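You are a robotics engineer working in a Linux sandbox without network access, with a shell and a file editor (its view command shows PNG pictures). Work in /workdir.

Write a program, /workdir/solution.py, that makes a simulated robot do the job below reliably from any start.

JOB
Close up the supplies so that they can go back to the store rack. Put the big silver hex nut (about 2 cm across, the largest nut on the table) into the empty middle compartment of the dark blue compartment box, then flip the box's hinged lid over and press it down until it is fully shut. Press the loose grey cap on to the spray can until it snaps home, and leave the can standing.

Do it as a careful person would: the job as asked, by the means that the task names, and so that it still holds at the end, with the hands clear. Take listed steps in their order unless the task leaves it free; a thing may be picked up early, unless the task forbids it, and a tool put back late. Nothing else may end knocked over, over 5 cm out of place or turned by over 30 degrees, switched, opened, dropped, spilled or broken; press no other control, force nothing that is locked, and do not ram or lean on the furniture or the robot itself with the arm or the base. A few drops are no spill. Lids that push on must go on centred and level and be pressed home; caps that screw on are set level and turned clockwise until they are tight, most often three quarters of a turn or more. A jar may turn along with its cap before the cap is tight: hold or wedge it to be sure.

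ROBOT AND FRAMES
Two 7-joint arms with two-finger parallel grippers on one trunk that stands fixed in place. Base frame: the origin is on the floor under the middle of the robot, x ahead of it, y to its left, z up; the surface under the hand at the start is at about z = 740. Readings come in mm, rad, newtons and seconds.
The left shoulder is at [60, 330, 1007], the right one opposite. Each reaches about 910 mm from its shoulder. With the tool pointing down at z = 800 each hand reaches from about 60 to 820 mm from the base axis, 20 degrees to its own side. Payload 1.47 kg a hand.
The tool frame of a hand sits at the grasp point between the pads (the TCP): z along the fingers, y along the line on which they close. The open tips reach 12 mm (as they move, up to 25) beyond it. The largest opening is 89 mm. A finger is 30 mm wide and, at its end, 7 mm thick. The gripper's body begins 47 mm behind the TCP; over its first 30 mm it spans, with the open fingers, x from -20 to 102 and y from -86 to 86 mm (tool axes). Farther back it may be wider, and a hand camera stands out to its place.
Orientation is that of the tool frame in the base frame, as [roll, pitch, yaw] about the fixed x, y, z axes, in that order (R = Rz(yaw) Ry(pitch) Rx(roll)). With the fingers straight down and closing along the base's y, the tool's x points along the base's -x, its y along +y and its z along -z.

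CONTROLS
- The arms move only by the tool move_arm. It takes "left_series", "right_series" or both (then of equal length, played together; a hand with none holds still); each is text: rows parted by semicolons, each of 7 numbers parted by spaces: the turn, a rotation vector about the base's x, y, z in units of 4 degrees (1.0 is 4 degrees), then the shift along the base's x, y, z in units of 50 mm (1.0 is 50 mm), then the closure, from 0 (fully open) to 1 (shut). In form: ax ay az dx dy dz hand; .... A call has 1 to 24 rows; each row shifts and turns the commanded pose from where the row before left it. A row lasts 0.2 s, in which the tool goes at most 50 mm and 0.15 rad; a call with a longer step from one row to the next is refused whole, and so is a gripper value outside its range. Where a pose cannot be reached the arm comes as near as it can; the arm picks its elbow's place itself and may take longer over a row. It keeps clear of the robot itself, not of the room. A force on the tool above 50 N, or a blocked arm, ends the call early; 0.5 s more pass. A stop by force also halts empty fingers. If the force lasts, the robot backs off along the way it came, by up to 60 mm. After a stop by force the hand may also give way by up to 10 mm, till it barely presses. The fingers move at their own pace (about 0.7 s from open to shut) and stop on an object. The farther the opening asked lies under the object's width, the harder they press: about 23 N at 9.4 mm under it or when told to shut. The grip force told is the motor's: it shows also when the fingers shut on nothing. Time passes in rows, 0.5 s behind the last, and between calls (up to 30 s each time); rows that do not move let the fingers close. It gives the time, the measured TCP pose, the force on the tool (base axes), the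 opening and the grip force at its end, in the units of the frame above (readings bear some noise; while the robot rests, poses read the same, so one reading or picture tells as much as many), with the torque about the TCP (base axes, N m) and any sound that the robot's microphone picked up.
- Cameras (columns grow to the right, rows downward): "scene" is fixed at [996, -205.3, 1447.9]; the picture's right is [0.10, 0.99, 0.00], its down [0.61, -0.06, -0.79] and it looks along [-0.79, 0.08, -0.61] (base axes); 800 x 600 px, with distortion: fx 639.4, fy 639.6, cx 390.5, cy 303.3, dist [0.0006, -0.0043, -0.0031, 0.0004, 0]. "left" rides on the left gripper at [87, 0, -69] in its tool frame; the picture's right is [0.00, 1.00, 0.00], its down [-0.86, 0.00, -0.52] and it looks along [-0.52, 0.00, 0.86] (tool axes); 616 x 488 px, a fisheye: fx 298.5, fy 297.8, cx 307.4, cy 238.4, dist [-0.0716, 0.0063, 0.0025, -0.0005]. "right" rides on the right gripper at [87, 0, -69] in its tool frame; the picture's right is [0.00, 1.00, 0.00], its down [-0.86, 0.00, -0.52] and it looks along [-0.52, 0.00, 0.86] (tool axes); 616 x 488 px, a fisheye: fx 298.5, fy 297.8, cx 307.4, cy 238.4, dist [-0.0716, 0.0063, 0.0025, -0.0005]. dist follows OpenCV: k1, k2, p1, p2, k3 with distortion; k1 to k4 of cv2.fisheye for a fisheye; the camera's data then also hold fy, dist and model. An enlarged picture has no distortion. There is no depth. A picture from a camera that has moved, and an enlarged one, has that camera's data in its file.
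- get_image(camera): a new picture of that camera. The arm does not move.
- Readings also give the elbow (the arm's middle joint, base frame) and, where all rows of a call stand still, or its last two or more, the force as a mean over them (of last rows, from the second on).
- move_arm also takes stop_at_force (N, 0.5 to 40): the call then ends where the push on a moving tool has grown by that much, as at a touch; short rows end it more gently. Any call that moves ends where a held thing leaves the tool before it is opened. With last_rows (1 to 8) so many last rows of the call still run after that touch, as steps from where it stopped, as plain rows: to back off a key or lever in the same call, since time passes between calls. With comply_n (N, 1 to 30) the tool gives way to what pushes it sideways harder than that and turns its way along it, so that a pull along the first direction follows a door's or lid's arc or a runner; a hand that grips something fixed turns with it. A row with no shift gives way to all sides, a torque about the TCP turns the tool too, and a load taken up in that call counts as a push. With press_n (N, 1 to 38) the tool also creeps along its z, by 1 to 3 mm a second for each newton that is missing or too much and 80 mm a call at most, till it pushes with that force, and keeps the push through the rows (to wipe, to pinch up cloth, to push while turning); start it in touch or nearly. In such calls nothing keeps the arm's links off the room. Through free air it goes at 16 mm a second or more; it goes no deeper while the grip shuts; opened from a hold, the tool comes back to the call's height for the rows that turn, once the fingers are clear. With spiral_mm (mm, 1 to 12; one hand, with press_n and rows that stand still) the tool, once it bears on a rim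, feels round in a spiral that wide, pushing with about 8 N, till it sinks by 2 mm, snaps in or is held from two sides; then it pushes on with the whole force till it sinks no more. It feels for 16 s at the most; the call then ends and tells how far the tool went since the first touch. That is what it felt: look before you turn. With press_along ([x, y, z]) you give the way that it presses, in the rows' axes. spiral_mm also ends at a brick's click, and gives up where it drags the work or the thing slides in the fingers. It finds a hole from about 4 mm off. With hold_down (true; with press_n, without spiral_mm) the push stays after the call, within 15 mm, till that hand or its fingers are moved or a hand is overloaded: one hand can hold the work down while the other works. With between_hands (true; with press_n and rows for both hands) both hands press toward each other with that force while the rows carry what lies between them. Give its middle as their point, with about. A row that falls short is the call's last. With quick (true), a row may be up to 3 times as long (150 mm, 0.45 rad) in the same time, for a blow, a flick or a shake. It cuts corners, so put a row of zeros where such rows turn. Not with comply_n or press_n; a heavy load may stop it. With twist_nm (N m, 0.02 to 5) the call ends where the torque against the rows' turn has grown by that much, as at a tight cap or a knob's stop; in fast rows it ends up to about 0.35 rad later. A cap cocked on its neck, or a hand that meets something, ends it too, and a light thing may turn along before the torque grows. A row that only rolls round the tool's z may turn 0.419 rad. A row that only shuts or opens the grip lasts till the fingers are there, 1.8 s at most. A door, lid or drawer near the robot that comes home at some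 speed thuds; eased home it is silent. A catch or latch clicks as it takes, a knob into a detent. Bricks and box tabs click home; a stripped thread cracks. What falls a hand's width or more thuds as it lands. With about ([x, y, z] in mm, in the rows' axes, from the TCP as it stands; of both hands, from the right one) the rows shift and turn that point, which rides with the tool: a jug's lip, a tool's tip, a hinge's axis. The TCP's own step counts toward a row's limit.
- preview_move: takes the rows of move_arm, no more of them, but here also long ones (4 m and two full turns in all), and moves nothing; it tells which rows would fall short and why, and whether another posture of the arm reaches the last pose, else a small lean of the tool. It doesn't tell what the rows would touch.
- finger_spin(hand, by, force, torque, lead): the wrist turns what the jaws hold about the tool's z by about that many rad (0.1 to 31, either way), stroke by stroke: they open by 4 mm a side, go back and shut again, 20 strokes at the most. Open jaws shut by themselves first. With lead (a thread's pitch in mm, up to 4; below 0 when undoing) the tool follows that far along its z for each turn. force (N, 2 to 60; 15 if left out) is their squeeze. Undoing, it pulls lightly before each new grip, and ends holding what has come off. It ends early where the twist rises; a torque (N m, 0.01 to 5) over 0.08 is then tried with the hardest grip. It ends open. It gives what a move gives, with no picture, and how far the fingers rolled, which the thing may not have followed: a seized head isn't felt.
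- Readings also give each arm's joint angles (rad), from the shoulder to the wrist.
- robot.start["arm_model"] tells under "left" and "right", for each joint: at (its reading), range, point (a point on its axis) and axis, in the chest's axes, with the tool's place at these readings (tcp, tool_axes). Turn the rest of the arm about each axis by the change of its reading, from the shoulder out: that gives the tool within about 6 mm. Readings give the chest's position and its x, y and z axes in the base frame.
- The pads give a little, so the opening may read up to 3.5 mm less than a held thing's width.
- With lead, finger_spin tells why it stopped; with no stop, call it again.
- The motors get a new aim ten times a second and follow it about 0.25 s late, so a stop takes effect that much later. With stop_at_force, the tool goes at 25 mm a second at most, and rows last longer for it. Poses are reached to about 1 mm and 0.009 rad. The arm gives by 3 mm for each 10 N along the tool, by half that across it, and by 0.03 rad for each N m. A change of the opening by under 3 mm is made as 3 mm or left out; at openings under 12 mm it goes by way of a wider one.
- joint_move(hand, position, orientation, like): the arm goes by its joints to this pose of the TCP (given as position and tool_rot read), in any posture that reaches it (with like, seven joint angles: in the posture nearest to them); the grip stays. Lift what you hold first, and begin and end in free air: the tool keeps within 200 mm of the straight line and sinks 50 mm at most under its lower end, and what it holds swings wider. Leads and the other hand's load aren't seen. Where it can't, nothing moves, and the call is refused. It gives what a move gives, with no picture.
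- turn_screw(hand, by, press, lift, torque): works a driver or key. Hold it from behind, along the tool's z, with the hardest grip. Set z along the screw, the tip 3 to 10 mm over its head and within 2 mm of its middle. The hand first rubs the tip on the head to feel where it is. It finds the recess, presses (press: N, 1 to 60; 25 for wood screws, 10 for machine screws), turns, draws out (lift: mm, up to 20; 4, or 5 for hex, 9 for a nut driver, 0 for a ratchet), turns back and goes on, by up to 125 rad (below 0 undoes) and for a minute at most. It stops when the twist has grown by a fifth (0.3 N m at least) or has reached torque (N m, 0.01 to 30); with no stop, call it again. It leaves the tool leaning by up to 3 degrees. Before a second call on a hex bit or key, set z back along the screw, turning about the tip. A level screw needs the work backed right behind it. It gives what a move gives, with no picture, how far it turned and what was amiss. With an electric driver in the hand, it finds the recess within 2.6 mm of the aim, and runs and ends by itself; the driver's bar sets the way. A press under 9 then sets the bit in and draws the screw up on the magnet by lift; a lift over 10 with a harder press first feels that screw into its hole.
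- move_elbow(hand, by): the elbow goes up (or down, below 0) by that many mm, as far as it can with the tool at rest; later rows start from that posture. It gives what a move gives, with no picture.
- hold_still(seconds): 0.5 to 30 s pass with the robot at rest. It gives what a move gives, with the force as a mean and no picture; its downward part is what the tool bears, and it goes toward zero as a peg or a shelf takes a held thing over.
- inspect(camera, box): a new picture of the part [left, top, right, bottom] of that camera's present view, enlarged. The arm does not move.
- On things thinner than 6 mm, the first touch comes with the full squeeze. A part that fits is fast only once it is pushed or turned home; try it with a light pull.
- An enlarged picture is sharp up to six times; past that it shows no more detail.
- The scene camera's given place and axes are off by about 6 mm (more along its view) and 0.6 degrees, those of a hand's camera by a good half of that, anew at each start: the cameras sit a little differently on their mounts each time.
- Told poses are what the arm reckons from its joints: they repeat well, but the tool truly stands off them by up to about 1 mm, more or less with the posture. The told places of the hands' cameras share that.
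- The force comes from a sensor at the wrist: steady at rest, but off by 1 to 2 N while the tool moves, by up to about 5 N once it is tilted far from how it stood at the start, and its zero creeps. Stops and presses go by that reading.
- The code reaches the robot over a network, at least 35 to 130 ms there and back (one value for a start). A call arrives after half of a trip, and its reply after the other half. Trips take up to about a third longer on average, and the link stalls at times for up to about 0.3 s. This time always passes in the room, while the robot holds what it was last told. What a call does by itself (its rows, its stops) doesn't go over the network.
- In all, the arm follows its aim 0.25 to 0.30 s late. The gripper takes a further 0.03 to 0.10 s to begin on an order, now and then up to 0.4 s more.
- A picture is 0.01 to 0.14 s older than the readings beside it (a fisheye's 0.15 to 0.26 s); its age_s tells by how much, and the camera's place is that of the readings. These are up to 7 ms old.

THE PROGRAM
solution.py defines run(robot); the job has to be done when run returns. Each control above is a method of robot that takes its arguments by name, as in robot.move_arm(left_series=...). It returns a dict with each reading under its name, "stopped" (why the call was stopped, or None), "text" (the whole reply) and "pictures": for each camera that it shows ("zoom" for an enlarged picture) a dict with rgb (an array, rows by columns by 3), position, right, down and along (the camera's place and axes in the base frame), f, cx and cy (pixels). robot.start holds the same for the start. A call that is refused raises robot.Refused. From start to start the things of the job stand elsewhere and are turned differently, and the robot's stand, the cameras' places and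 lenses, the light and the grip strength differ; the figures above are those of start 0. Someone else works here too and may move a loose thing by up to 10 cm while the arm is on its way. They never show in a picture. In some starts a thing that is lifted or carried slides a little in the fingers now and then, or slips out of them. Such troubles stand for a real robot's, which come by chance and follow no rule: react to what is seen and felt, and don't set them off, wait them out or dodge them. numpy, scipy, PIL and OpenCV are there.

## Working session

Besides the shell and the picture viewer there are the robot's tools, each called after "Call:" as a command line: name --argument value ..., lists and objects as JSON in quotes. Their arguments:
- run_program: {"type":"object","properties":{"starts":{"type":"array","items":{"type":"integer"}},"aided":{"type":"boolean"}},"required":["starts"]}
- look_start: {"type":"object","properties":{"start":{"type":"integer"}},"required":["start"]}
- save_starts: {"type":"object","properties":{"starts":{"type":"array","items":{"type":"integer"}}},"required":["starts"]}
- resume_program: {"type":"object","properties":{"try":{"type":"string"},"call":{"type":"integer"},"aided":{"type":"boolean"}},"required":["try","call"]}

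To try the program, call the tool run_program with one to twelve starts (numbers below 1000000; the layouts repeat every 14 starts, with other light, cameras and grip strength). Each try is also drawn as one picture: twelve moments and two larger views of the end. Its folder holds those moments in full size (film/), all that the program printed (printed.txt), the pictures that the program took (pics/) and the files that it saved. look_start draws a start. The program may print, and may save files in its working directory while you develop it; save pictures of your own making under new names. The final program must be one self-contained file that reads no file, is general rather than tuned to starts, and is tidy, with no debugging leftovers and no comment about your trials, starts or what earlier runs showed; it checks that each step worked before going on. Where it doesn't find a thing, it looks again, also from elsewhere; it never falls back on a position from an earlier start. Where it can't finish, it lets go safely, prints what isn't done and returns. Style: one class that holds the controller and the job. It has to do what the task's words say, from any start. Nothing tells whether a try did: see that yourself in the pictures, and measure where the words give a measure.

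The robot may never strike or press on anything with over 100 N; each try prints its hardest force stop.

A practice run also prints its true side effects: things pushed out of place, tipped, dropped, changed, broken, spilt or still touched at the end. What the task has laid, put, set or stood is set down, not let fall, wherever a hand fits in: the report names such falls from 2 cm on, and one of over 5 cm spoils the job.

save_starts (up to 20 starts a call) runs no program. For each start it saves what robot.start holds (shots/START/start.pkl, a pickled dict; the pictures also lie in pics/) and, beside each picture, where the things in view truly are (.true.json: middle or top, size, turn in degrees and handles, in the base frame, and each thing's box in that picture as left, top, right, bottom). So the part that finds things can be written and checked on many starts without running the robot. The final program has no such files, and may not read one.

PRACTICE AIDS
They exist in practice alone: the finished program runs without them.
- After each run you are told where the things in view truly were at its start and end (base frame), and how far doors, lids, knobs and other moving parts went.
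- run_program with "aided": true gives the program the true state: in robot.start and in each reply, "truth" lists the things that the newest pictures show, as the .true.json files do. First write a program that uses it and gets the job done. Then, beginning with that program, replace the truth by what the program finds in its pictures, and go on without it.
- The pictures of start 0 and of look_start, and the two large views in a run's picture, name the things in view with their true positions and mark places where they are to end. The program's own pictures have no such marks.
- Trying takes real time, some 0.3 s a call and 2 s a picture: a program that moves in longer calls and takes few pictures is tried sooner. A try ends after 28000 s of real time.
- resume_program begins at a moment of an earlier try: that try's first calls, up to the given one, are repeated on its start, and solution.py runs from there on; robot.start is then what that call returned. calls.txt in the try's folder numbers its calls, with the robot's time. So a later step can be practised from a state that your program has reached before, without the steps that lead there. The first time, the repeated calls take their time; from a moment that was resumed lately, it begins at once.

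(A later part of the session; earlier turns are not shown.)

```bash
cd /workdir; cat runs/009_start4/printed.txt | cut -c1-260; wc -l src/*
```

```text
  1.1 l MOVE [ 382.6   249.8  1093.1    -3.14    0.     -0.  ] err [-0.1 -0.5 -0.3 -0. ]  F [-0.1, -0.2, 0.1] gap 88.8 0.0 
MOUNT [-0.16 -2.56  2.51] [ 0.07 -0.03 -0.03] 0.875
  2.7 r MOVE [ 345.8  -155.8  1135.      3.14    0.     -0.  ] err [-0.6  0.5 -0.4  0. ]  F [-0.3, 0.2, -0.1] gap 88.8 0.1 
MOUNT [-1.02 -0.51 -4.83] [-0.57 -0.33 -0.08] 0.8333333333333334
  4.2 r MOVE [ 320.8  -185.8  1145.      3.14    0.     -0.  ] err [ 0.2  0.1 -0.1  0. ]  F [0.3, 0.1, 0.1] gap 88.8 0.0 
MOUNT [-1.34 -0.23 -5.16] [-0.64 -0.23  0.  ] 0.8854166666666666
  4.2 LOC 9 left box r 40 [ 395.3  -127.54    1.64    1.58] score 0.60 TRUE (392.0, -127.0, 753.0, 1.62, 0)
  4.2 LOC 10 scene can r 20 [279.47 332.05] score 0.70 TRUE (291.0, 325.0, 829.0, 0.77, 0)
  4.2 LOC 11 right cap r 20 [430.64 279.93 765.5    0.     0.  ] score 0.95 TRUE (430.0, 280.0, 766.0, -1.57, 0)
  4.2 LOC 12 scene nut r 20 [475.25 -90.58 740.     0.18] score 0.58 TRUE (486.0, -93.0, 744.0, 2.04, 0)
 12.7 l MOVE [ 300.    440.   1100.     -1.57    0.      0.  ] err [-0.8 -0.8  0.7 -0. ]  F [0.0, -0.1, 0.0] gap 88.8 0.1 
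 13.5 l MOVE [ 300.    440.   1100.     -1.57    0.      0.  ] err [ 0.2  0.1 -0.4 -0. ]  F [0.0, -0.1, 0.0] gap 88.8 0.1 
 15.8 r MOVE [ 508.65 -148.66  940.      2.09    0.      0.  ] err [ 0.85 -1.14 -0.5  -0.  ]  F [0.4, -0.7, 0.0] gap 88.8 0.0 
 16.6 r MOVE [ 508.65 -148.66  940.      2.09    0.      0.  ] err [-0.75  0.96  1.2   0.  ]  F [-0.1, -0.1, 0.1] gap 88.8 0.1 
 16.6 LOC 13 right nut r 20 [484.76 -92.04 740.    -0.02] score 0.65 TRUE (486.0, -93.0, 744.0, 2.04, 0)
 16.6 LOC 14 right box r 20 [ 391.4  -126.42    1.62    1.6 ] score 0.70 TRUE (392.0, -127.0, 753.0, 1.62, 0)
 16.6 LOC 15 scene can r 20 [279.46 332.07] score 0.71 TRUE (291.0, 325.0, 829.0, 0.77, 0)
 16.6 LOC 16 scene cap r 20 [422.79 285.43 765.5    0.     0.  ] score 0.77 TRUE None
CHOSE [489.73 -92.04 768.56  -0.02   0.     0.2 ] clear 7.2
 22.2 r MOVE [489.73 -92.04 800.56  -0.02   0.     0.2 ] err [ 1.37 -0.26  0.24  0.  ]  F [-0.3, 0.3, 0.1] gap 31.6 0.1 
 23.0 r MOVE [489.73 -92.04 800.56  -0.02   0.     0.2 ] err [-0.23  0.74 -0.26 -0.  ]  F [-0.4, 0.1, -0.1] gap 31.6 0.0 
 23.0 LOC 17 right nut r 12 [485.85 -90.96 740.     0.17] score 0.52 TRUE (486.0, -93.0, 744.0, 2.04, 0)
 25.2 r MOVE [490.81 -90.96 768.56  -0.02   0.     0.2 ] err [-0.61  0.56 -0.56 -0.  ] {'stop_at_force': 5} F [-0.4, 0.0, 0.1] gap 31.6 0.0 
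 26.2 r MOVE [490.81 -90.96 768.56  -0.02   0.     0.2 ] err [-0.71  0.46 -0.46 -0.  ]  F [-0.4, 0.1, 0.3] gap 16.4 27.3 
 27.4 r MOVE [490.81 -90.96 808.56  -0.02   0.     0.2 ] err [-0.81 -0.24 -0.26 -0.  ]  F [-0.5, 0.1, -0.1] gap 16.4 27.9 
 30.4 r MOVE [ 324.41 -125.22 1000.     -0.02    0.      0.  ] err [-0.11  1.12 -0.3   0.  ]  F [-0.1, -0.1, -0.1] gap 16.4 28.5 
 30.4 LOC 18 right box r 20 [ 393.97 -124.92    1.62    1.58] score 0.80 TRUE (392.0, -127.0, 753.0, 1.62, 0)
 30.4 LOC 19 scene can r 20 [279.46 332.06] score 0.71 TRUE (291.0, 325.0, 829.0, 0.77, 0)
CHOSE [ 380.54 -125.63  770.39   -1.52    0.01   -0.22] clear 8.0
 35.0 r MOVE [ 380.54 -125.63  925.39   -1.52    0.01   -0.22] err [-0.84  0.93 -0.89 -0.  ]  F [0.3, -0.5, 0.0] gap 16.4 28.1 
 35.8 r MOVE [ 380.54 -125.63  925.39   -1.52    0.01   -0.22] err [-0.24  0.03  0.11 -0.  ]  F [0.1, -0.7, -0.1] gap 16.4 27.3 
 35.8 LOC 20 right box r 12 [ 393.55 -126.19    1.62    1.59] score 0.93 TRUE (392.0, -127.0, 753.0, 1.62, 0)
 37.1 r MOVE [ 380.54 -125.63  805.39   -1.52    0.01   -0.22] err [-0.24 -0.17  0.71  0.  ]  F [0.4, -0.3, 0.0] gap 16.4 27.9 
 39.6 r MOVE [ 380.54 -125.63  765.39   -1.52    0.01   -0.22] err [ 0.36 -0.67  9.81 -0.  ] {'stop_at_force': 3} F [0.3, -0.4, 0.0] gap 16.4 27.8 STOP stopped in row 10 (right hand): the force on the tool changed by as much as was asked; the commanded pose no
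 40.4 r MOVE [ 380.9  -126.3   775.9    -1.52    0.01   -0.22] err [0.1 0.3 0.1 0. ]  F [0.4, -0.4, -0.1] gap 16.4 28.4 
 41.4 r MOVE [ 380.9  -126.3   775.9    -1.52    0.01   -0.22] err [0.1 0.2 0.1 0. ]  F [0.4, -0.5, 0.1] gap 23.7 0.0 
 42.7 r MOVE [ 380.9  -126.3   920.     -1.52    0.01   -0.22] err [-1.1  0.3  0.2  0. ]  F [0.4, -0.5, -0.2] gap 23.7 0.1 
 44.4 r MOVE [349.58 -69.09 940.    -1.     0.     0.  ] err [-0.88  0.49  0.2   0.  ]  F [-0.1, 0.0, 0.3] gap 23.7 0.1 
 44.4 LOC 21 right nut r 20 [ 388.69 -124.87  744.      0.64] score 0.60 TRUE (387.0, -126.0, 748.0, 0.49, 0)
 45.9 r MOVE [ 357.15  -69.94 1000.     -1.      0.      0.  ] err [-0.75  0.44  0.3  -0.  ]  F [-0.1, -0.1, 0.0] gap 23.7 0.1 
 45.9 LOC 22 right box r 20 [ 394.73 -125.47    1.62    1.59] score 0.81 TRUE (392.0, -127.0, 753.0, 1.62, 0)
 45.9 LOC 23 scene can r 20 [279.47 332.05] score 0.71 TRUE (291.0, 325.0, 829.0, 0.77, 0)
CHOSE [ 474.63 -166.41  868.82   -1.52    0.      0.  ] clear 100.0
 48.1 r MOVE [ 474.63 -166.41  928.82   -1.52    0.      0.  ] err [-0.33 -0.09 -0.22 -0.  ]  F [0.0, 0.2, 0.1] gap 0.0 22.3 
 48.1 LOC 24 right box r 12 [ 395.33 -125.5     1.62    1.59] score 0.85 TRUE (392.0, -127.0, 753.0, 1.62, 0)
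 49.4 r MOVE [ 474.63 -166.41  868.82   -1.52    0.      0.  ] err [-0.23  0.41 -0.12  0.  ]  F [-0.2, 0.0, -0.1] gap 0.0 22.4 
 55.3 r MOVE [ 374.28 -171.59  805.89   -1.52    0.      0.  ] err [-0.68  0.49  0.11  0.  ] {'stop_at_force': 8} F [-0.1, -0.1, -0.3] gap 0.0 22.7 
 56.6 r MOVE [ 361.77 -127.17  808.56   -1.52    0.      0.  ] err [-0.67  0.17  0.54  0.  ]  F [0.1, -0.1, 0.1] gap 0.0 22.9 
HEARD thud
 60.3 r MOVE [ 361.77 -127.17  788.56   -1.52    0.      0.  ] err [-0.27  0.27  4.44  0.  ] {'stop_at_force': 3} F [-0.1, 0.1, 0.4] gap 0.0 22.3 STOP stopped in row 16 (right hand): the force on the tool changed by as much as was asked; the commanded pose now
 62.1 r MOVE [ 361.5  -126.9   793.     -1.52   -0.     -0.  ] err [ 0.3  0.7 -0.5  0. ] {'press_n': 8} F [-1.1, -0.9, 6.8] gap 0.0 22.0 
 63.5 r MOVE [ 361.5  -126.9   940.     -1.52   -0.     -0.  ] err [-0.7  0.1 -3.9  0. ]  F [0.0, -0.1, -0.1] gap 0.0 22.6 
 64.2 r MOVE [ 361.5  -126.9   940.     -1.52   -0.     -0.  ] err [ 1.  -0.3  0.8  0. ]  F [0.1, -0.2, -0.1] gap 0.0 22.5 
 64.2 LOC 25 right box r 12 [ 394.16 -125.2     1.62   -0.03] score 0.94 TRUE (393.0, -126.0, 753.0, 1.62, 0)
 66.8 r MOVE [ 300.   -440.   1100.     -2.43    0.      0.  ] err [-0.6  -0.7  -0.2   0.01]  F [-0.2, 0.3, 0.0] gap 0.0 22.3 
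 68.5 l MOVE [422.76 352.43 985.    -1.57   0.     0.  ] err [ 0.64  0.77 -0.2  -0.  ]  F [0.0, 0.1, -0.2] gap 88.8 0.0 
 68.5 LOC 26 left cap r 20 [432.43 281.73 765.5    0.     0.  ] score 0.81 TRUE (430.0, 280.0, 766.0, -1.57, 0)
 68.5 LOC 27 left can r 20 [291.73 325.89] score 0.70 TRUE (291.0, 325.0, 829.0, 0.77, 0)
 68.5 LOC 28 scene box r 20 [ 380.52 -123.1     1.61    0.  ] score 0.62 TRUE None
CHOSE [432.43 281.73 781.5   -1.75   0.     0.  ] clear 28.4
 70.9 l MOVE [432.43 281.73 836.5   -1.75   0.     0.  ] err [ 0.17  0.27 -0.4  -0.  ]  F [-0.3, 0.0, -0.1] gap 88.8 0.2 
 70.9 LOC 29 left cap r 12 [431.6 281.4 765.5   0.    0. ] score 0.63 TRUE (430.0, 280.0, 766.0, -1.57, 0)
 74.0 l MOVE [431.6  281.4  781.5   -1.75   0.     0.  ] err [ 0.7  0.3 -0.4  0. ] {'stop_at_force': 5} F [0.0, -0.2, 0.0] gap 88.8 0.1 
 75.7 l MOVE [431.6  281.4  781.5   -1.75   0.     0.  ] err [ 0.9  0.4 -0.2  0. ]  F [0.1, -0.1, -0.1] gap 64.7 28.1 
 76.9 l MOVE [431.6  281.4  821.5   -1.75   0.     0.  ] err [-0.3 -0.4 -0.2  0. ]  F [0.1, -0.2, -0.4] gap 64.7 27.3 
 79.6 l MOVE [ 268.82  388.85 1005.     -1.22    0.      0.  ] err [ 0.08  0.45 -0.6  -0.  ]  F [0.2, 0.0, 0.1] gap 64.7 27.9 
 79.6 LOC 30 left can r 20 [292.44 326.07] score 0.78 TRUE (291.0, 325.0, 829.0, 0.77, 0)
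inhand [-5.54 -0.17 14.62  0.16]
 81.1 l MOVE [294.96 318.65 971.03  -1.22   0.15   0.06] err [-0.06 -0.15 -0.93 -0.  ]  F [0.0, -0.1, 0.2] gap 64.7 27.7 
 85.1 l MOVE [294.96 318.65 920.03  -1.22   0.15   0.06] err [-0.06  0.25 -0.43 -0.  ] {'stop_at_force': 3} F [0.1, -0.1, 0.3] gap 64.7 28.1 
seat -6.0
 86.3 l MOVE [ 294.96  318.65 1005.     -1.22    0.15    0.06] err [-0.06  0.75 -0.6  -0.  ]  F [0.3, -0.1, 0.4] gap 64.7 27.7 
 87.7 l MOVE [ 241.11  369.14 1005.     -0.7     0.      0.  ] err [-0.31  0.06 -1.6  -0.  ]  F [-0.1, 0.0, -0.3] gap 64.7 27.9 
 88.5 l MOVE [ 241.11  369.14 1005.     -0.7     0.      0.  ] err [-0.41 -0.24  1.    0.01]  F [-0.2, -0.2, -0.1] gap 64.7 27.3 
 88.5 LOC 32 left can r 20 [291.48 326.6 ] score 0.76 TRUE (291.0, 325.0, 829.0, 0.77, 0)
inhand [-6.06 -0.56 12.63  0.16]
 90.0 l MOVE [297.25 321.03 969.01  -0.7    0.1    0.12] err [ 0.25 -0.23  1.39  0.  ]  F [-0.2, -0.2, 0.4] gap 64.7 27.2 
 90.8 l MOVE [297.25 321.03 969.01  -0.7    0.1    0.12] err [ 0.15  0.07 -0.51  0.  ]  F [-0.2, -0.4, 0.3] gap 64.7 27.6 
 94.8 l MOVE [297.25 321.03 918.01  -0.7    0.1    0.12] err [-0.05  0.07 -0.81  0.  ] {'stop_at_force': 3} F [0.0, -0.2, 0.2] gap 64.7 27.5 
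seat -6.0
 95.9 l MOVE [ 297.25  321.03 1005.     -0.7     0.1     0.12] err [-0.55  0.27 -0.7   0.  ]  F [-0.1, -0.1, 0.1] gap 64.7 28.1 
 97.8 l MOVE [ 240.16  369.66 1005.     -0.7     0.      0.  ] err [0.04 0.34 0.2  0.  ]  F [0.0, 0.0, -0.1] gap 64.7 27.8 
 97.8 LOC 34 left can r 20 [291.32 326.96] score 0.74 TRUE (291.0, 325.0, 829.0, 0.77, 0)
inhand [-6.38 -0.59 13.1   0.16]
100.2 l MOVE [297.37 321.11 969.41  -0.7    0.1    0.12] err [0.03 0.29 0.29 0.  ]  F [-0.2, -0.3, 0.2] gap 64.7 27.4 
104.1 l MOVE [297.37 321.11 918.41  -0.7    0.1    0.12] err [ 0.13 -0.01  0.19  0.  ] {'stop_at_force': 3} F [-0.1, -0.1, 0.2] gap 64.7 28.0 
seat -6.0
105.3 l MOVE [ 297.37  321.11 1005.     -0.7     0.1     0.12] err [-0.57 -0.11 -0.3   0.  ]  F [-0.3, -0.4, 0.0] gap 64.7 27.9 
106.5 l MOVE [ 240.    370.03 1005.     -0.7     0.      0.  ] err [-0.1   0.47  0.    0.  ]  F [0.1, 0.0, -0.2] gap 64.7 27.7 
106.5 LOC 36 left can r 20 [291.57 326.89] score 0.78 TRUE (291.0, 325.0, 829.0, 0.77, 0)
inhand [-6.08 -0.69 12.23  0.15]
108.0 l MOVE [297.11 321.34 968.71  -0.7    0.09   0.11] err [0.09 0.86 0.29 0.  ]  F [-0.2, -0.1, 0.3] gap 64.7 27.9 
112.0 l MOVE [297.11 321.34 917.71  -0.7    0.09   0.11] err [-0.01  0.66 -0.01  0.  ] {'stop_at_force': 3} F [-0.1, -0.2, 0.3] gap 64.7 27.7 
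seat -6.0
113.2 l MOVE [ 297.11  321.34 1005.     -0.7     0.09    0.11] err [0.09 0.16 0.   0.  ]  F [0.0, -0.3, -0.1] gap 64.7 28.0 
114.2 l MOVE [ 240.25  369.96 1005.     -0.7     0.      0.  ] err [ 0.05  0.24 -0.4  -0.  ]  F [0.1, -0.2, -0.7] gap 64.7 28.2 
114.2 LOC 38 left can r 20 [290.7  327.54] score 0.59 TRUE (291.0, 325.0, 829.0, 0.77, 0)
inhand [ 5.88 -1.87 12.68 -0.7 ]
116.3 l MOVE [280.06 334.02 964.1   -0.7   -0.41  -0.49] err [ 0.74  0.38 -0.4  -0.  ]  F [0.5, 1.1, -2.4] gap 64.7 27.5 
119.5 l MOVE [280.06 334.02 913.1   -0.7   -0.41  -0.49] err [ 0.24  1.28 18.   -0.  ] {'stop_at_force': 3} F [0.0, 0.8, -2.1] gap 64.7 28.0 STOP stopped in row 13 (left hand): the force on the tool changed by as much as was asked; the commanded pose now l
seat 11.995040340632158
120.5 l MOVE [ 280.3   335.3  1005.     -0.7    -0.41   -0.49] err [ 0.3 -0.7  0.1 -0. ]  F [0.3, 0.7, -2.2] gap 64.7 28.3 
122.2 l MOVE [ 239.37  370.61 1005.     -0.7     0.      0.  ] err [ 0.13 -0.51  0.3   0.  ]  F [0.0, -0.2, -0.1] gap 64.7 27.8 
122.2 LOC 40 left can r 20 [290.74 327.52] score 0.74 TRUE (291.0, 325.0, 829.0, 0.77, 0)
inhand [-6.21 -0.53 12.67  0.16]
123.7 l MOVE [296.61 321.9  969.05  -0.7    0.1    0.12] err [-0.41 -1.1  -0.05  0.  ]  F [-0.3, -0.2, 0.2] gap 64.7 27.9 
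127.6 l MOVE [296.61 321.9  918.05  -0.7    0.1    0.12] err [-0.01 -0.7  -0.65  0.  ] {'stop_at_force': 3} F [-0.2, -0.3, 0.2] gap 64.7 27.2 
seat -6.0
128.8 l MOVE [ 296.61  321.9  1005.     -0.7     0.1     0.12] err [-0.11 -0.9   0.    0.  ]  F [-0.1, -0.5, 0.1] gap 64.7 27.4 
129.8 l MOVE [ 239.42  370.59 1005.     -0.7     0.      0.  ] err [-0.52 -1.39 -1.    0.  ]  F [0.2, -0.4, -0.4] gap 64.7 27.6 
130.6 l MOVE [ 239.42  370.59 1005.     -0.7     0.      0.  ] err [0.28 0.51 0.4  0.  ]  F [0.0, -0.1, -0.2] gap 64.7 27.6 
130.6 LOC 42 left can r 20 [291.49 327.23] score 0.73 TRUE (291.0, 325.0, 829.0, 0.77, 0)
inhand [ 0.36 -1.08 19.04 -0.26]
132.1 l MOVE [286.81 329.75 975.82  -0.7   -0.17  -0.2 ] err [ 0.29  0.35  0.88 -0.  ]  F [0.3, 0.2, -1.0] gap 64.7 27.6 
136.1 l MOVE [286.81 329.75 924.82  -0.7   -0.17  -0.2 ] err [ 0.59  0.35  0.38 -0.  ] {'stop_at_force': 3} F [0.3, 0.2, -0.8] gap 64.7 27.7 
seat -6.0
137.3 l MOVE [ 286.81  329.75 1005.     -0.7    -0.17   -0.2 ] err [-0.01  0.35  0.6  -0.01]  F [0.3, 0.2, -1.0] gap 64.7 26.7 
138.3 l MOVE [ 240.17  370.3  1005.     -0.7     0.      0.  ] err [ 0.63  0.7   0.9  -0.  ]  F [0.2, -0.4, -0.3] gap 64.7 27.3 
139.1 l MOVE [ 240.17  370.3  1005.     -0.7     0.      0.  ] err [-0.47 -0.    0.1  -0.  ]  F [-0.1, -0.3, -0.2] gap 64.7 26.5 
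139.1 LOC 44 left can r 20 [291.28 326.77] score 0.75 TRUE (291.0, 325.0, 829.0, 0.77, 0)
inhand [-0.99 -0.74 19.25 -0.21]
140.6 l MOVE [288.51 328.14 976.54  -0.7   -0.13  -0.16] err [ 0.09 -0.34 -0.74  0.  ]  F [0.1, 0.2, -0.7] gap 64.7 26.8 
144.6 l MOVE [288.51 328.14 925.54  -0.7   -0.13  -0.16] err [-0.01 -0.14 -0.64  0.  ] {'stop_at_force': 3} F [0.1, 0.2, -0.7] gap 64.7 27.4 
seat -6.0
145.6 l MOVE [ 288.51  328.14 1005.     -0.7    -0.13   -0.16] err [-0.11 -0.04 -0.8   0.  ]  F [0.1, 0.4, -0.6] gap 64.7 26.9 
NOT DONE cap_can too many tries
147.0 l MOVE [ 300.    440.   1100.     -0.26    0.      0.  ] err [-0.1  0.1  0.2 -0. ]  F [0.0, -0.3, -0.1] gap 64.7 26.8 
cpu 13
                                                                                                                                                                                                                                                                    
   58 src/a_head.py
  132 src/b_motion.py
   75 src/c_shapes.py
  206 src/d_vision.py
  159 src/e_find.py
   92 src/f_plan.py
  206 src/g_job.py
  928 total
```

```bash
cd /workdir; cat src/a_head.py src/b_motion.py src/c_shapes.py
```

```text
"""Close up the supplies: nut into the box, lid shut, cap on to the spray can.

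Lengths are in mm, angles in rad, and places in the base frame unless noted.
Things are found by fitting the outlines of their known shapes to the pictures.
"""
import itertools
import re

import cv2
import numpy as np
from scipy import ndimage
from scipy.optimize import least_squares
from scipy.spatial.transform import Rotation

TABLE = 740.0
AREA = (120, 700, -680, 560)          # part of the table that is searched: x0, x1, y0, y1
UP = np.array([0.0, 0.0, 1.0])
HANDS = ("left", "right")
SIDE = {"left": 1, "right": -1}
OPEN = 89.0
LENS = np.array([87.0, 0.0, -69.0])   # a hand's camera in its tool frame

BOX_LENGTH, BOX_WIDTH, BOX_HEIGHT, BOX_FLOOR = 160.0, 98.0, 26.0, 4.0
DIVIDER, HINGE_HEIGHT, LID_REACH = 26.0, 27.5, 104.0
LID_UPRIGHT = np.radians(91.5)
NUT_FLATS, NUT_HEIGHT, NUT_BORE = 16.0, 8.0, 4.2
CAP_RADIUS, CAP_HEIGHT = 33.0, 51.0
NUT_GAP = 32.0                        # opening with which the fingers go down round the nut
CAP_HOLD = 16.0                       # from the TCP down to the middle of the held cap
CAN_RADIUS, CAN_HEIGHT, CAN_SEAT = 33.0, 179.0, 147.0

ENOUGH = {"box": 0.55, "nut": 0.5, "can": 0.35, "cap": 0.4}   # agreement at which a thing counts as seen

# Places of the left hand, mirrored for the right: x, y, z and the wrist's twist.
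PARKED = (300, 440, 1100, -1.6)
VIEWPOINTS = ((330, 170, 1120, -2.5), (480, 170, 1100, -2.5), (330, 420, 1120, -2.4),
              (420, 200, 1100, 0.3), (330, 330, 1100, 1.6))


class CloseUpSupplies:
    """The controller and the job. A step that cannot be done raises RuntimeError."""

    def __init__(self, robot):
        self.robot = robot
        self.state = robot.start
        self.shapes = {"box": self.box_shape, "nut": self.nut_shape,
                       "can": self.can_shape, "cap": self.cap_shape}
        self.known = {}
        self.sounds = []
        self.table_tint = {}
        self.mount = {hand: np.zeros(6) for hand in HANDS}
        self.opening = {hand: OPEN for hand in HANDS}
        self.shoulder = {hand: np.add(self.state["chest position"], arm["point"][0])
                         for hand, arm in robot.start["arm_model"].items()}
        self.aim = {hand: self.measured(hand) for hand in HANDS}
        self.first_view = {camera: self.develop(raw, camera)
                           for camera, raw in robot.start["pictures"].items()}

    # ------------------------------------------------------------------ motion
    # A stance of a hand is x, y, z of the TCP, the heading of the tool's x (not
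    # wrapped, so that it tells the wrist's twist) and a lean from straight down
    # (a rotation vector's x and y).

    @staticmethod
    def wrap(angle, period=2 * np.pi):
        return (angle + period / 2) % period - period / 2

    def pose(self, hand):
        axes = Rotation.from_euler("xyz", self.state[hand + "_tool_rot"]).as_matrix()
        return np.array(self.state[hand + "_position"], float), axes

    def gap(self, hand):
        return self.state[hand + "_finger_gap"]

    def axes_of(self, stance):
        lean = Rotation.from_rotvec([stance[4], stance[5], 0]).as_matrix()
        return lean @ self.turn(stance[3]) * [1, -1, -1]

    def measured(self, hand):
        place, axes = self.pose(hand)
        wrist_axis = self.robot.start["arm_model"][hand]["axis"][6]
        about = self.bearing(hand, place) + self.state[hand + "_joint angles"][6] * np.sign(wrist_axis[2])
        lean = Rotation.align_vectors([axes[:, 2]], [-UP])[0]
        x = lean.inv().apply(axes[:, 0])
        heading = about + self.wrap(np.arctan2(x[1], x[0]) - about)
        return np.r_[place, heading, lean.as_rotvec()[:2]]

    def bearing(self, hand, place):
        return np.arctan2(place[1] - self.shoulder[hand][1], place[0] - self.shoulder[hand][0])

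    def span(self, hand, place):
        return np.linalg.norm(place[:2] - self.shoulder[hand][:2])

    def stance(self, hand, point, heading, lean=(0, 0), offset=(0, 0, 0)):
        """The stance, within the wrist's range, that puts a tool-frame offset at a point."""
        bearing = self.bearing(hand, point)
        stance = np.r_[point, bearing + self.wrap(heading - bearing), lean]
        stance[:3] -= self.axes_of(stance) @ offset
        return stance

    @staticmethod
    def raised(stance, by):
        return stance + [0, 0, by, 0, 0, 0]

    def rows(self, hand, path, step, turn_step=0.14):
        rows, last = [], self.aim[hand]
        for target in path:
            d = target - last
            count = max(1, np.linalg.norm(d[:3]) / step, np.linalg.norm(d[3:]) / turn_step)
            for stance in np.linspace(last, target, int(np.ceil(count)) + 1)[1:]:
                turn = Rotation.from_matrix(self.axes_of(stance) @ self.axes_of(last).T)
                row = [*turn.as_rotvec(degrees=True) / 4, *(stance - last)[:3] / 50,
                       1 - self.opening[hand] / OPEN]
                rows.append(" ".join(f"{value:.5f}" for value in row))
                last = stance
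        return rows

    def play(self, hand, path, step=40, **options):
        """Move through some stances. Returns why the move was stopped, or None."""
        rows = self.rows(hand, path, step)
        for first in range(0, len(rows), 24):
            self.state = self.robot.move_arm(**{hand + "_series": ";".join(rows[first:first + 24])}, **options)
            self.sounds += re.findall(r"snap|pop", str(self.state.get("heard", "")))
            if self.state["stopped"]:
                break
        reached = self.measured(hand)
        on_target = not self.state["stopped"] and self.near(reached, path[-1], 1.3)
        self.aim[hand] = path[-1] if on_target else reached
        return self.state["stopped"]

    @staticmethod
    def near(a, b, tolerance):
        return np.linalg.norm(a[:3] - b[:3]) < tolerance and np.linalg.norm(a[3:] - b[3:]) < tolerance / 100

    def go(self, hand, *path, **options):
        """Move through free air. Returns whether the last stance was reached."""
        if self.play(hand, path, **options):
            return False
        if not self.near(self.aim[hand], path[-1], 1.3) and self.near(self.aim[hand], path[-1], 25):
            self.play(hand, path[-1:], **options)
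        return self.near(self.aim[hand], path[-1], 4)

    def grip(self, hand, opening):
        self.opening[hand] = opening
        self.play(hand, [self.aim[hand]])

    def touch_down(self, hand, lowest, step=2.5):
        """Sink until something is met, at most to a height. Returns whether it was met."""
        target = self.raised(self.aim[hand], lowest - self.aim[hand][2])
        return bool(self.play(hand, [target], step, stop_at_force=3))

    def press(self, hand, force):
        self.play(hand, [self.aim[hand]] * 6, press_n=force)

    def route(self, hand, target, load=0):
        """Up, across and down to a stance, over the things near the way; a load hangs that far."""
        start = self.aim[hand]
        way = np.linspace(start[:2], target[:2], 30)
        tops = [TABLE + top for name, top, radius in (("box", 135, 220), ("can", 200, 160))
                if name not in self.known or np.linalg.norm(way - self.known[name][:2], axis=1).min() < radius]
        height = max(tops + [TABLE + 70]) + 45 + load
        path = [self.raised(stance, max(height - stance[2], 0)) for stance in (start, target)] + [target]
        return [b for a, b in zip([start] + path, path) if not self.near(a, b, 0.01)] or [target]

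    def reachable(self, hand, path):
        rows = self.rows(hand, path, step=250, turn_step=0.8)
        return "short" not in self.robot.preview_move(**{hand + "_series": ";".join(rows[:24])})["text"]

    def rise(self, hand, height):
        """Go straight up to a height over the table, unless the hand is there already."""
        if self.aim[hand][2] < TABLE + height - 5:
            self.go(hand, self.raised(self.aim[hand], TABLE + height - self.aim[hand][2]))

    def stand_by(self, hands, place):
        """Take hands to their own sides, first the one that is in the other's way."""
        for hand in sorted(hands, key=lambda h: self.aim[h][1] * SIDE[h]):
            point = np.array(place[:3]) * [1, SIDE[hand], 1]
            twist = place[3] * SIDE[hand]
            if place is PARKED:
                twist = np.clip(self.aim[hand][3] - self.bearing(hand, self.aim[hand]), -2, 2)
            target = self.stance(hand, point, self.bearing(hand, point) + twist)
            if not self.near(self.aim[hand], target, 10):
                self.go(hand, *self.route(hand, target))

    def take_turn(self, *places):
        """The hand that best reaches some places. The other one gets out of its way."""
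        hand, other = sorted(HANDS, key=lambda h: max(abs(self.span(h, p) - 400) for p in places))
        self.stand_by([other], PARKED)
        return hand

    # ------------------------------------------------------------------ shapes
    # A shape is a list of convex parts, each given by its corner points.

    @staticmethod
    def turn(yaw):
        c, s = np.cos(yaw), np.sin(yaw)
        return np.array([[c, -s, 0], [s, c, 0], [0, 0, 1]])

    @staticmethod
    def rings(profile, count=48):
        """Points on circles about the z axis, one circle for each (radius, height)."""
        a = np.arange(count) * 2 * np.pi / count
        return np.vstack([np.c_[r * np.cos(a), r * np.sin(a), np.full(count, z)]
                          for r, z in profile])

    @staticmethod
    def lattice(*axes):
        return np.stack(np.meshgrid(*axes, indexing="ij"), -1).reshape(-1, len(axes)).astype(float)

    def on_box(self, box, points):
        """From the box's frame (x along the hinge, y from hinge to catch) to the base frame."""
        return np.asarray(points, float) @ self.turn(box[2]).T + [box[0], box[1], TABLE]

    def on_lid(self, box, points):
        """From the lid's frame (x along the hinge, y out from it, z its outer side)."""
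        swing = Rotation.from_rotvec([box[3], 0, 0])
        return self.on_box(box, swing.apply(points) + [0, -BOX_WIDTH / 2, HINGE_HEIGHT])

    def box_shape(self, box):
        """box: x, y, yaw, opening angle of the lid."""
        a, b = BOX_LENGTH / 2, BOX_WIDTH / 2

        def slab(*heights):
            return np.vstack([self.lattice([-a, a], [2.5 - b, b - 2.5], heights),
                              self.lattice([2.5 - a, a - 2.5], [-b, b], heights)])
        return [self.on_box(box, slab(1, BOX_HEIGHT)), self.on_lid(box, slab(-1, 1) + [0, b, 0])]

    def nut_shape(self, nut):
        """nut: x, y, height of its foot, yaw of a corner."""
        corner, flat = NUT_FLATS / np.sqrt(3), NUT_FLATS / 2
        body = np.vstack([self.rings([(corner, 0.7), (corner, NUT_HEIGHT - 0.7)], 6),
                          self.rings([(flat - 0.3, 0), (flat - 0.3, NUT_HEIGHT)], 12)])
        bore = self.rings([(NUT_BORE, NUT_HEIGHT)], 24)
        return [part @ self.turn(nut[3]).T + nut[:3] for part in (body, bore)]

    def can_shape(self, can):
        """can: x, y. The parts are the body, the shoulder, the valve's rim and the nozzle."""
        profiles = ([(33, 1), (32.6, 141), (24.5, 158)], [(31.4, 144), (24.5, 158)],
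                    [(16.5, 164), (16.5, 166.5)], [(8, 167), (8, 177)])
        return [self.rings(profile) + [can[0], can[1], TABLE] for profile in profiles]

    def cap_shape(self, cap):
        """cap: its middle, and the rotation vector (x, y) that tilts it from upright."""
        half = CAP_HEIGHT / 2
        body = self.rings([(CAP_RADIUS, -half), (32.3, half - 4), (31.2, half - 1.3), (28.5, half)])
        return [Rotation.from_rotvec([cap[3], cap[4], 0]).apply(body) + cap[:3]]

    @staticmethod
    def tip_reach(gap):
        """How far the finger tips stand beyond the TCP: they swing on links 55 mm long."""
        return np.sqrt(55.0 ** 2 - (gap / 2 - 9) ** 2) - 30

    def hand_blocks(self, gap):
        """The hand as blocks (lowest and highest corner) in the tool frame; the camera's last."""
        g, t = gap / 2, self.tip_reach(gap)
        side = [(16, g, g + 7, t - 41, t), (8, g + 6, g + 13, t - 41, t - 9),
                (14, g, g + 18, -47, t - 41), (8, g + 10, g + 33, t - 70, t - 48),
                (7, g + 25, 54 + 0.72 * g, -90, t - 62)]
        blocks = [((-x, min(s * y0, s * y1), z0), (x, max(s * y0, s * y1), z1))
                  for x, y0, y1, z0, z1 in side for s in (-1, 1)]
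        blocks += [((-28, -52, -80), (28, 52, -47)), ((-38, -53, -200), (38, 53, -80)),
                   ((-58, -18, -121), (-30, 18, -82)),
                   ((30, -6, -128), (85, 6, -88)), ((74, -12, -100), (108, 12, -66))]
        return np.array(blocks, float)
```

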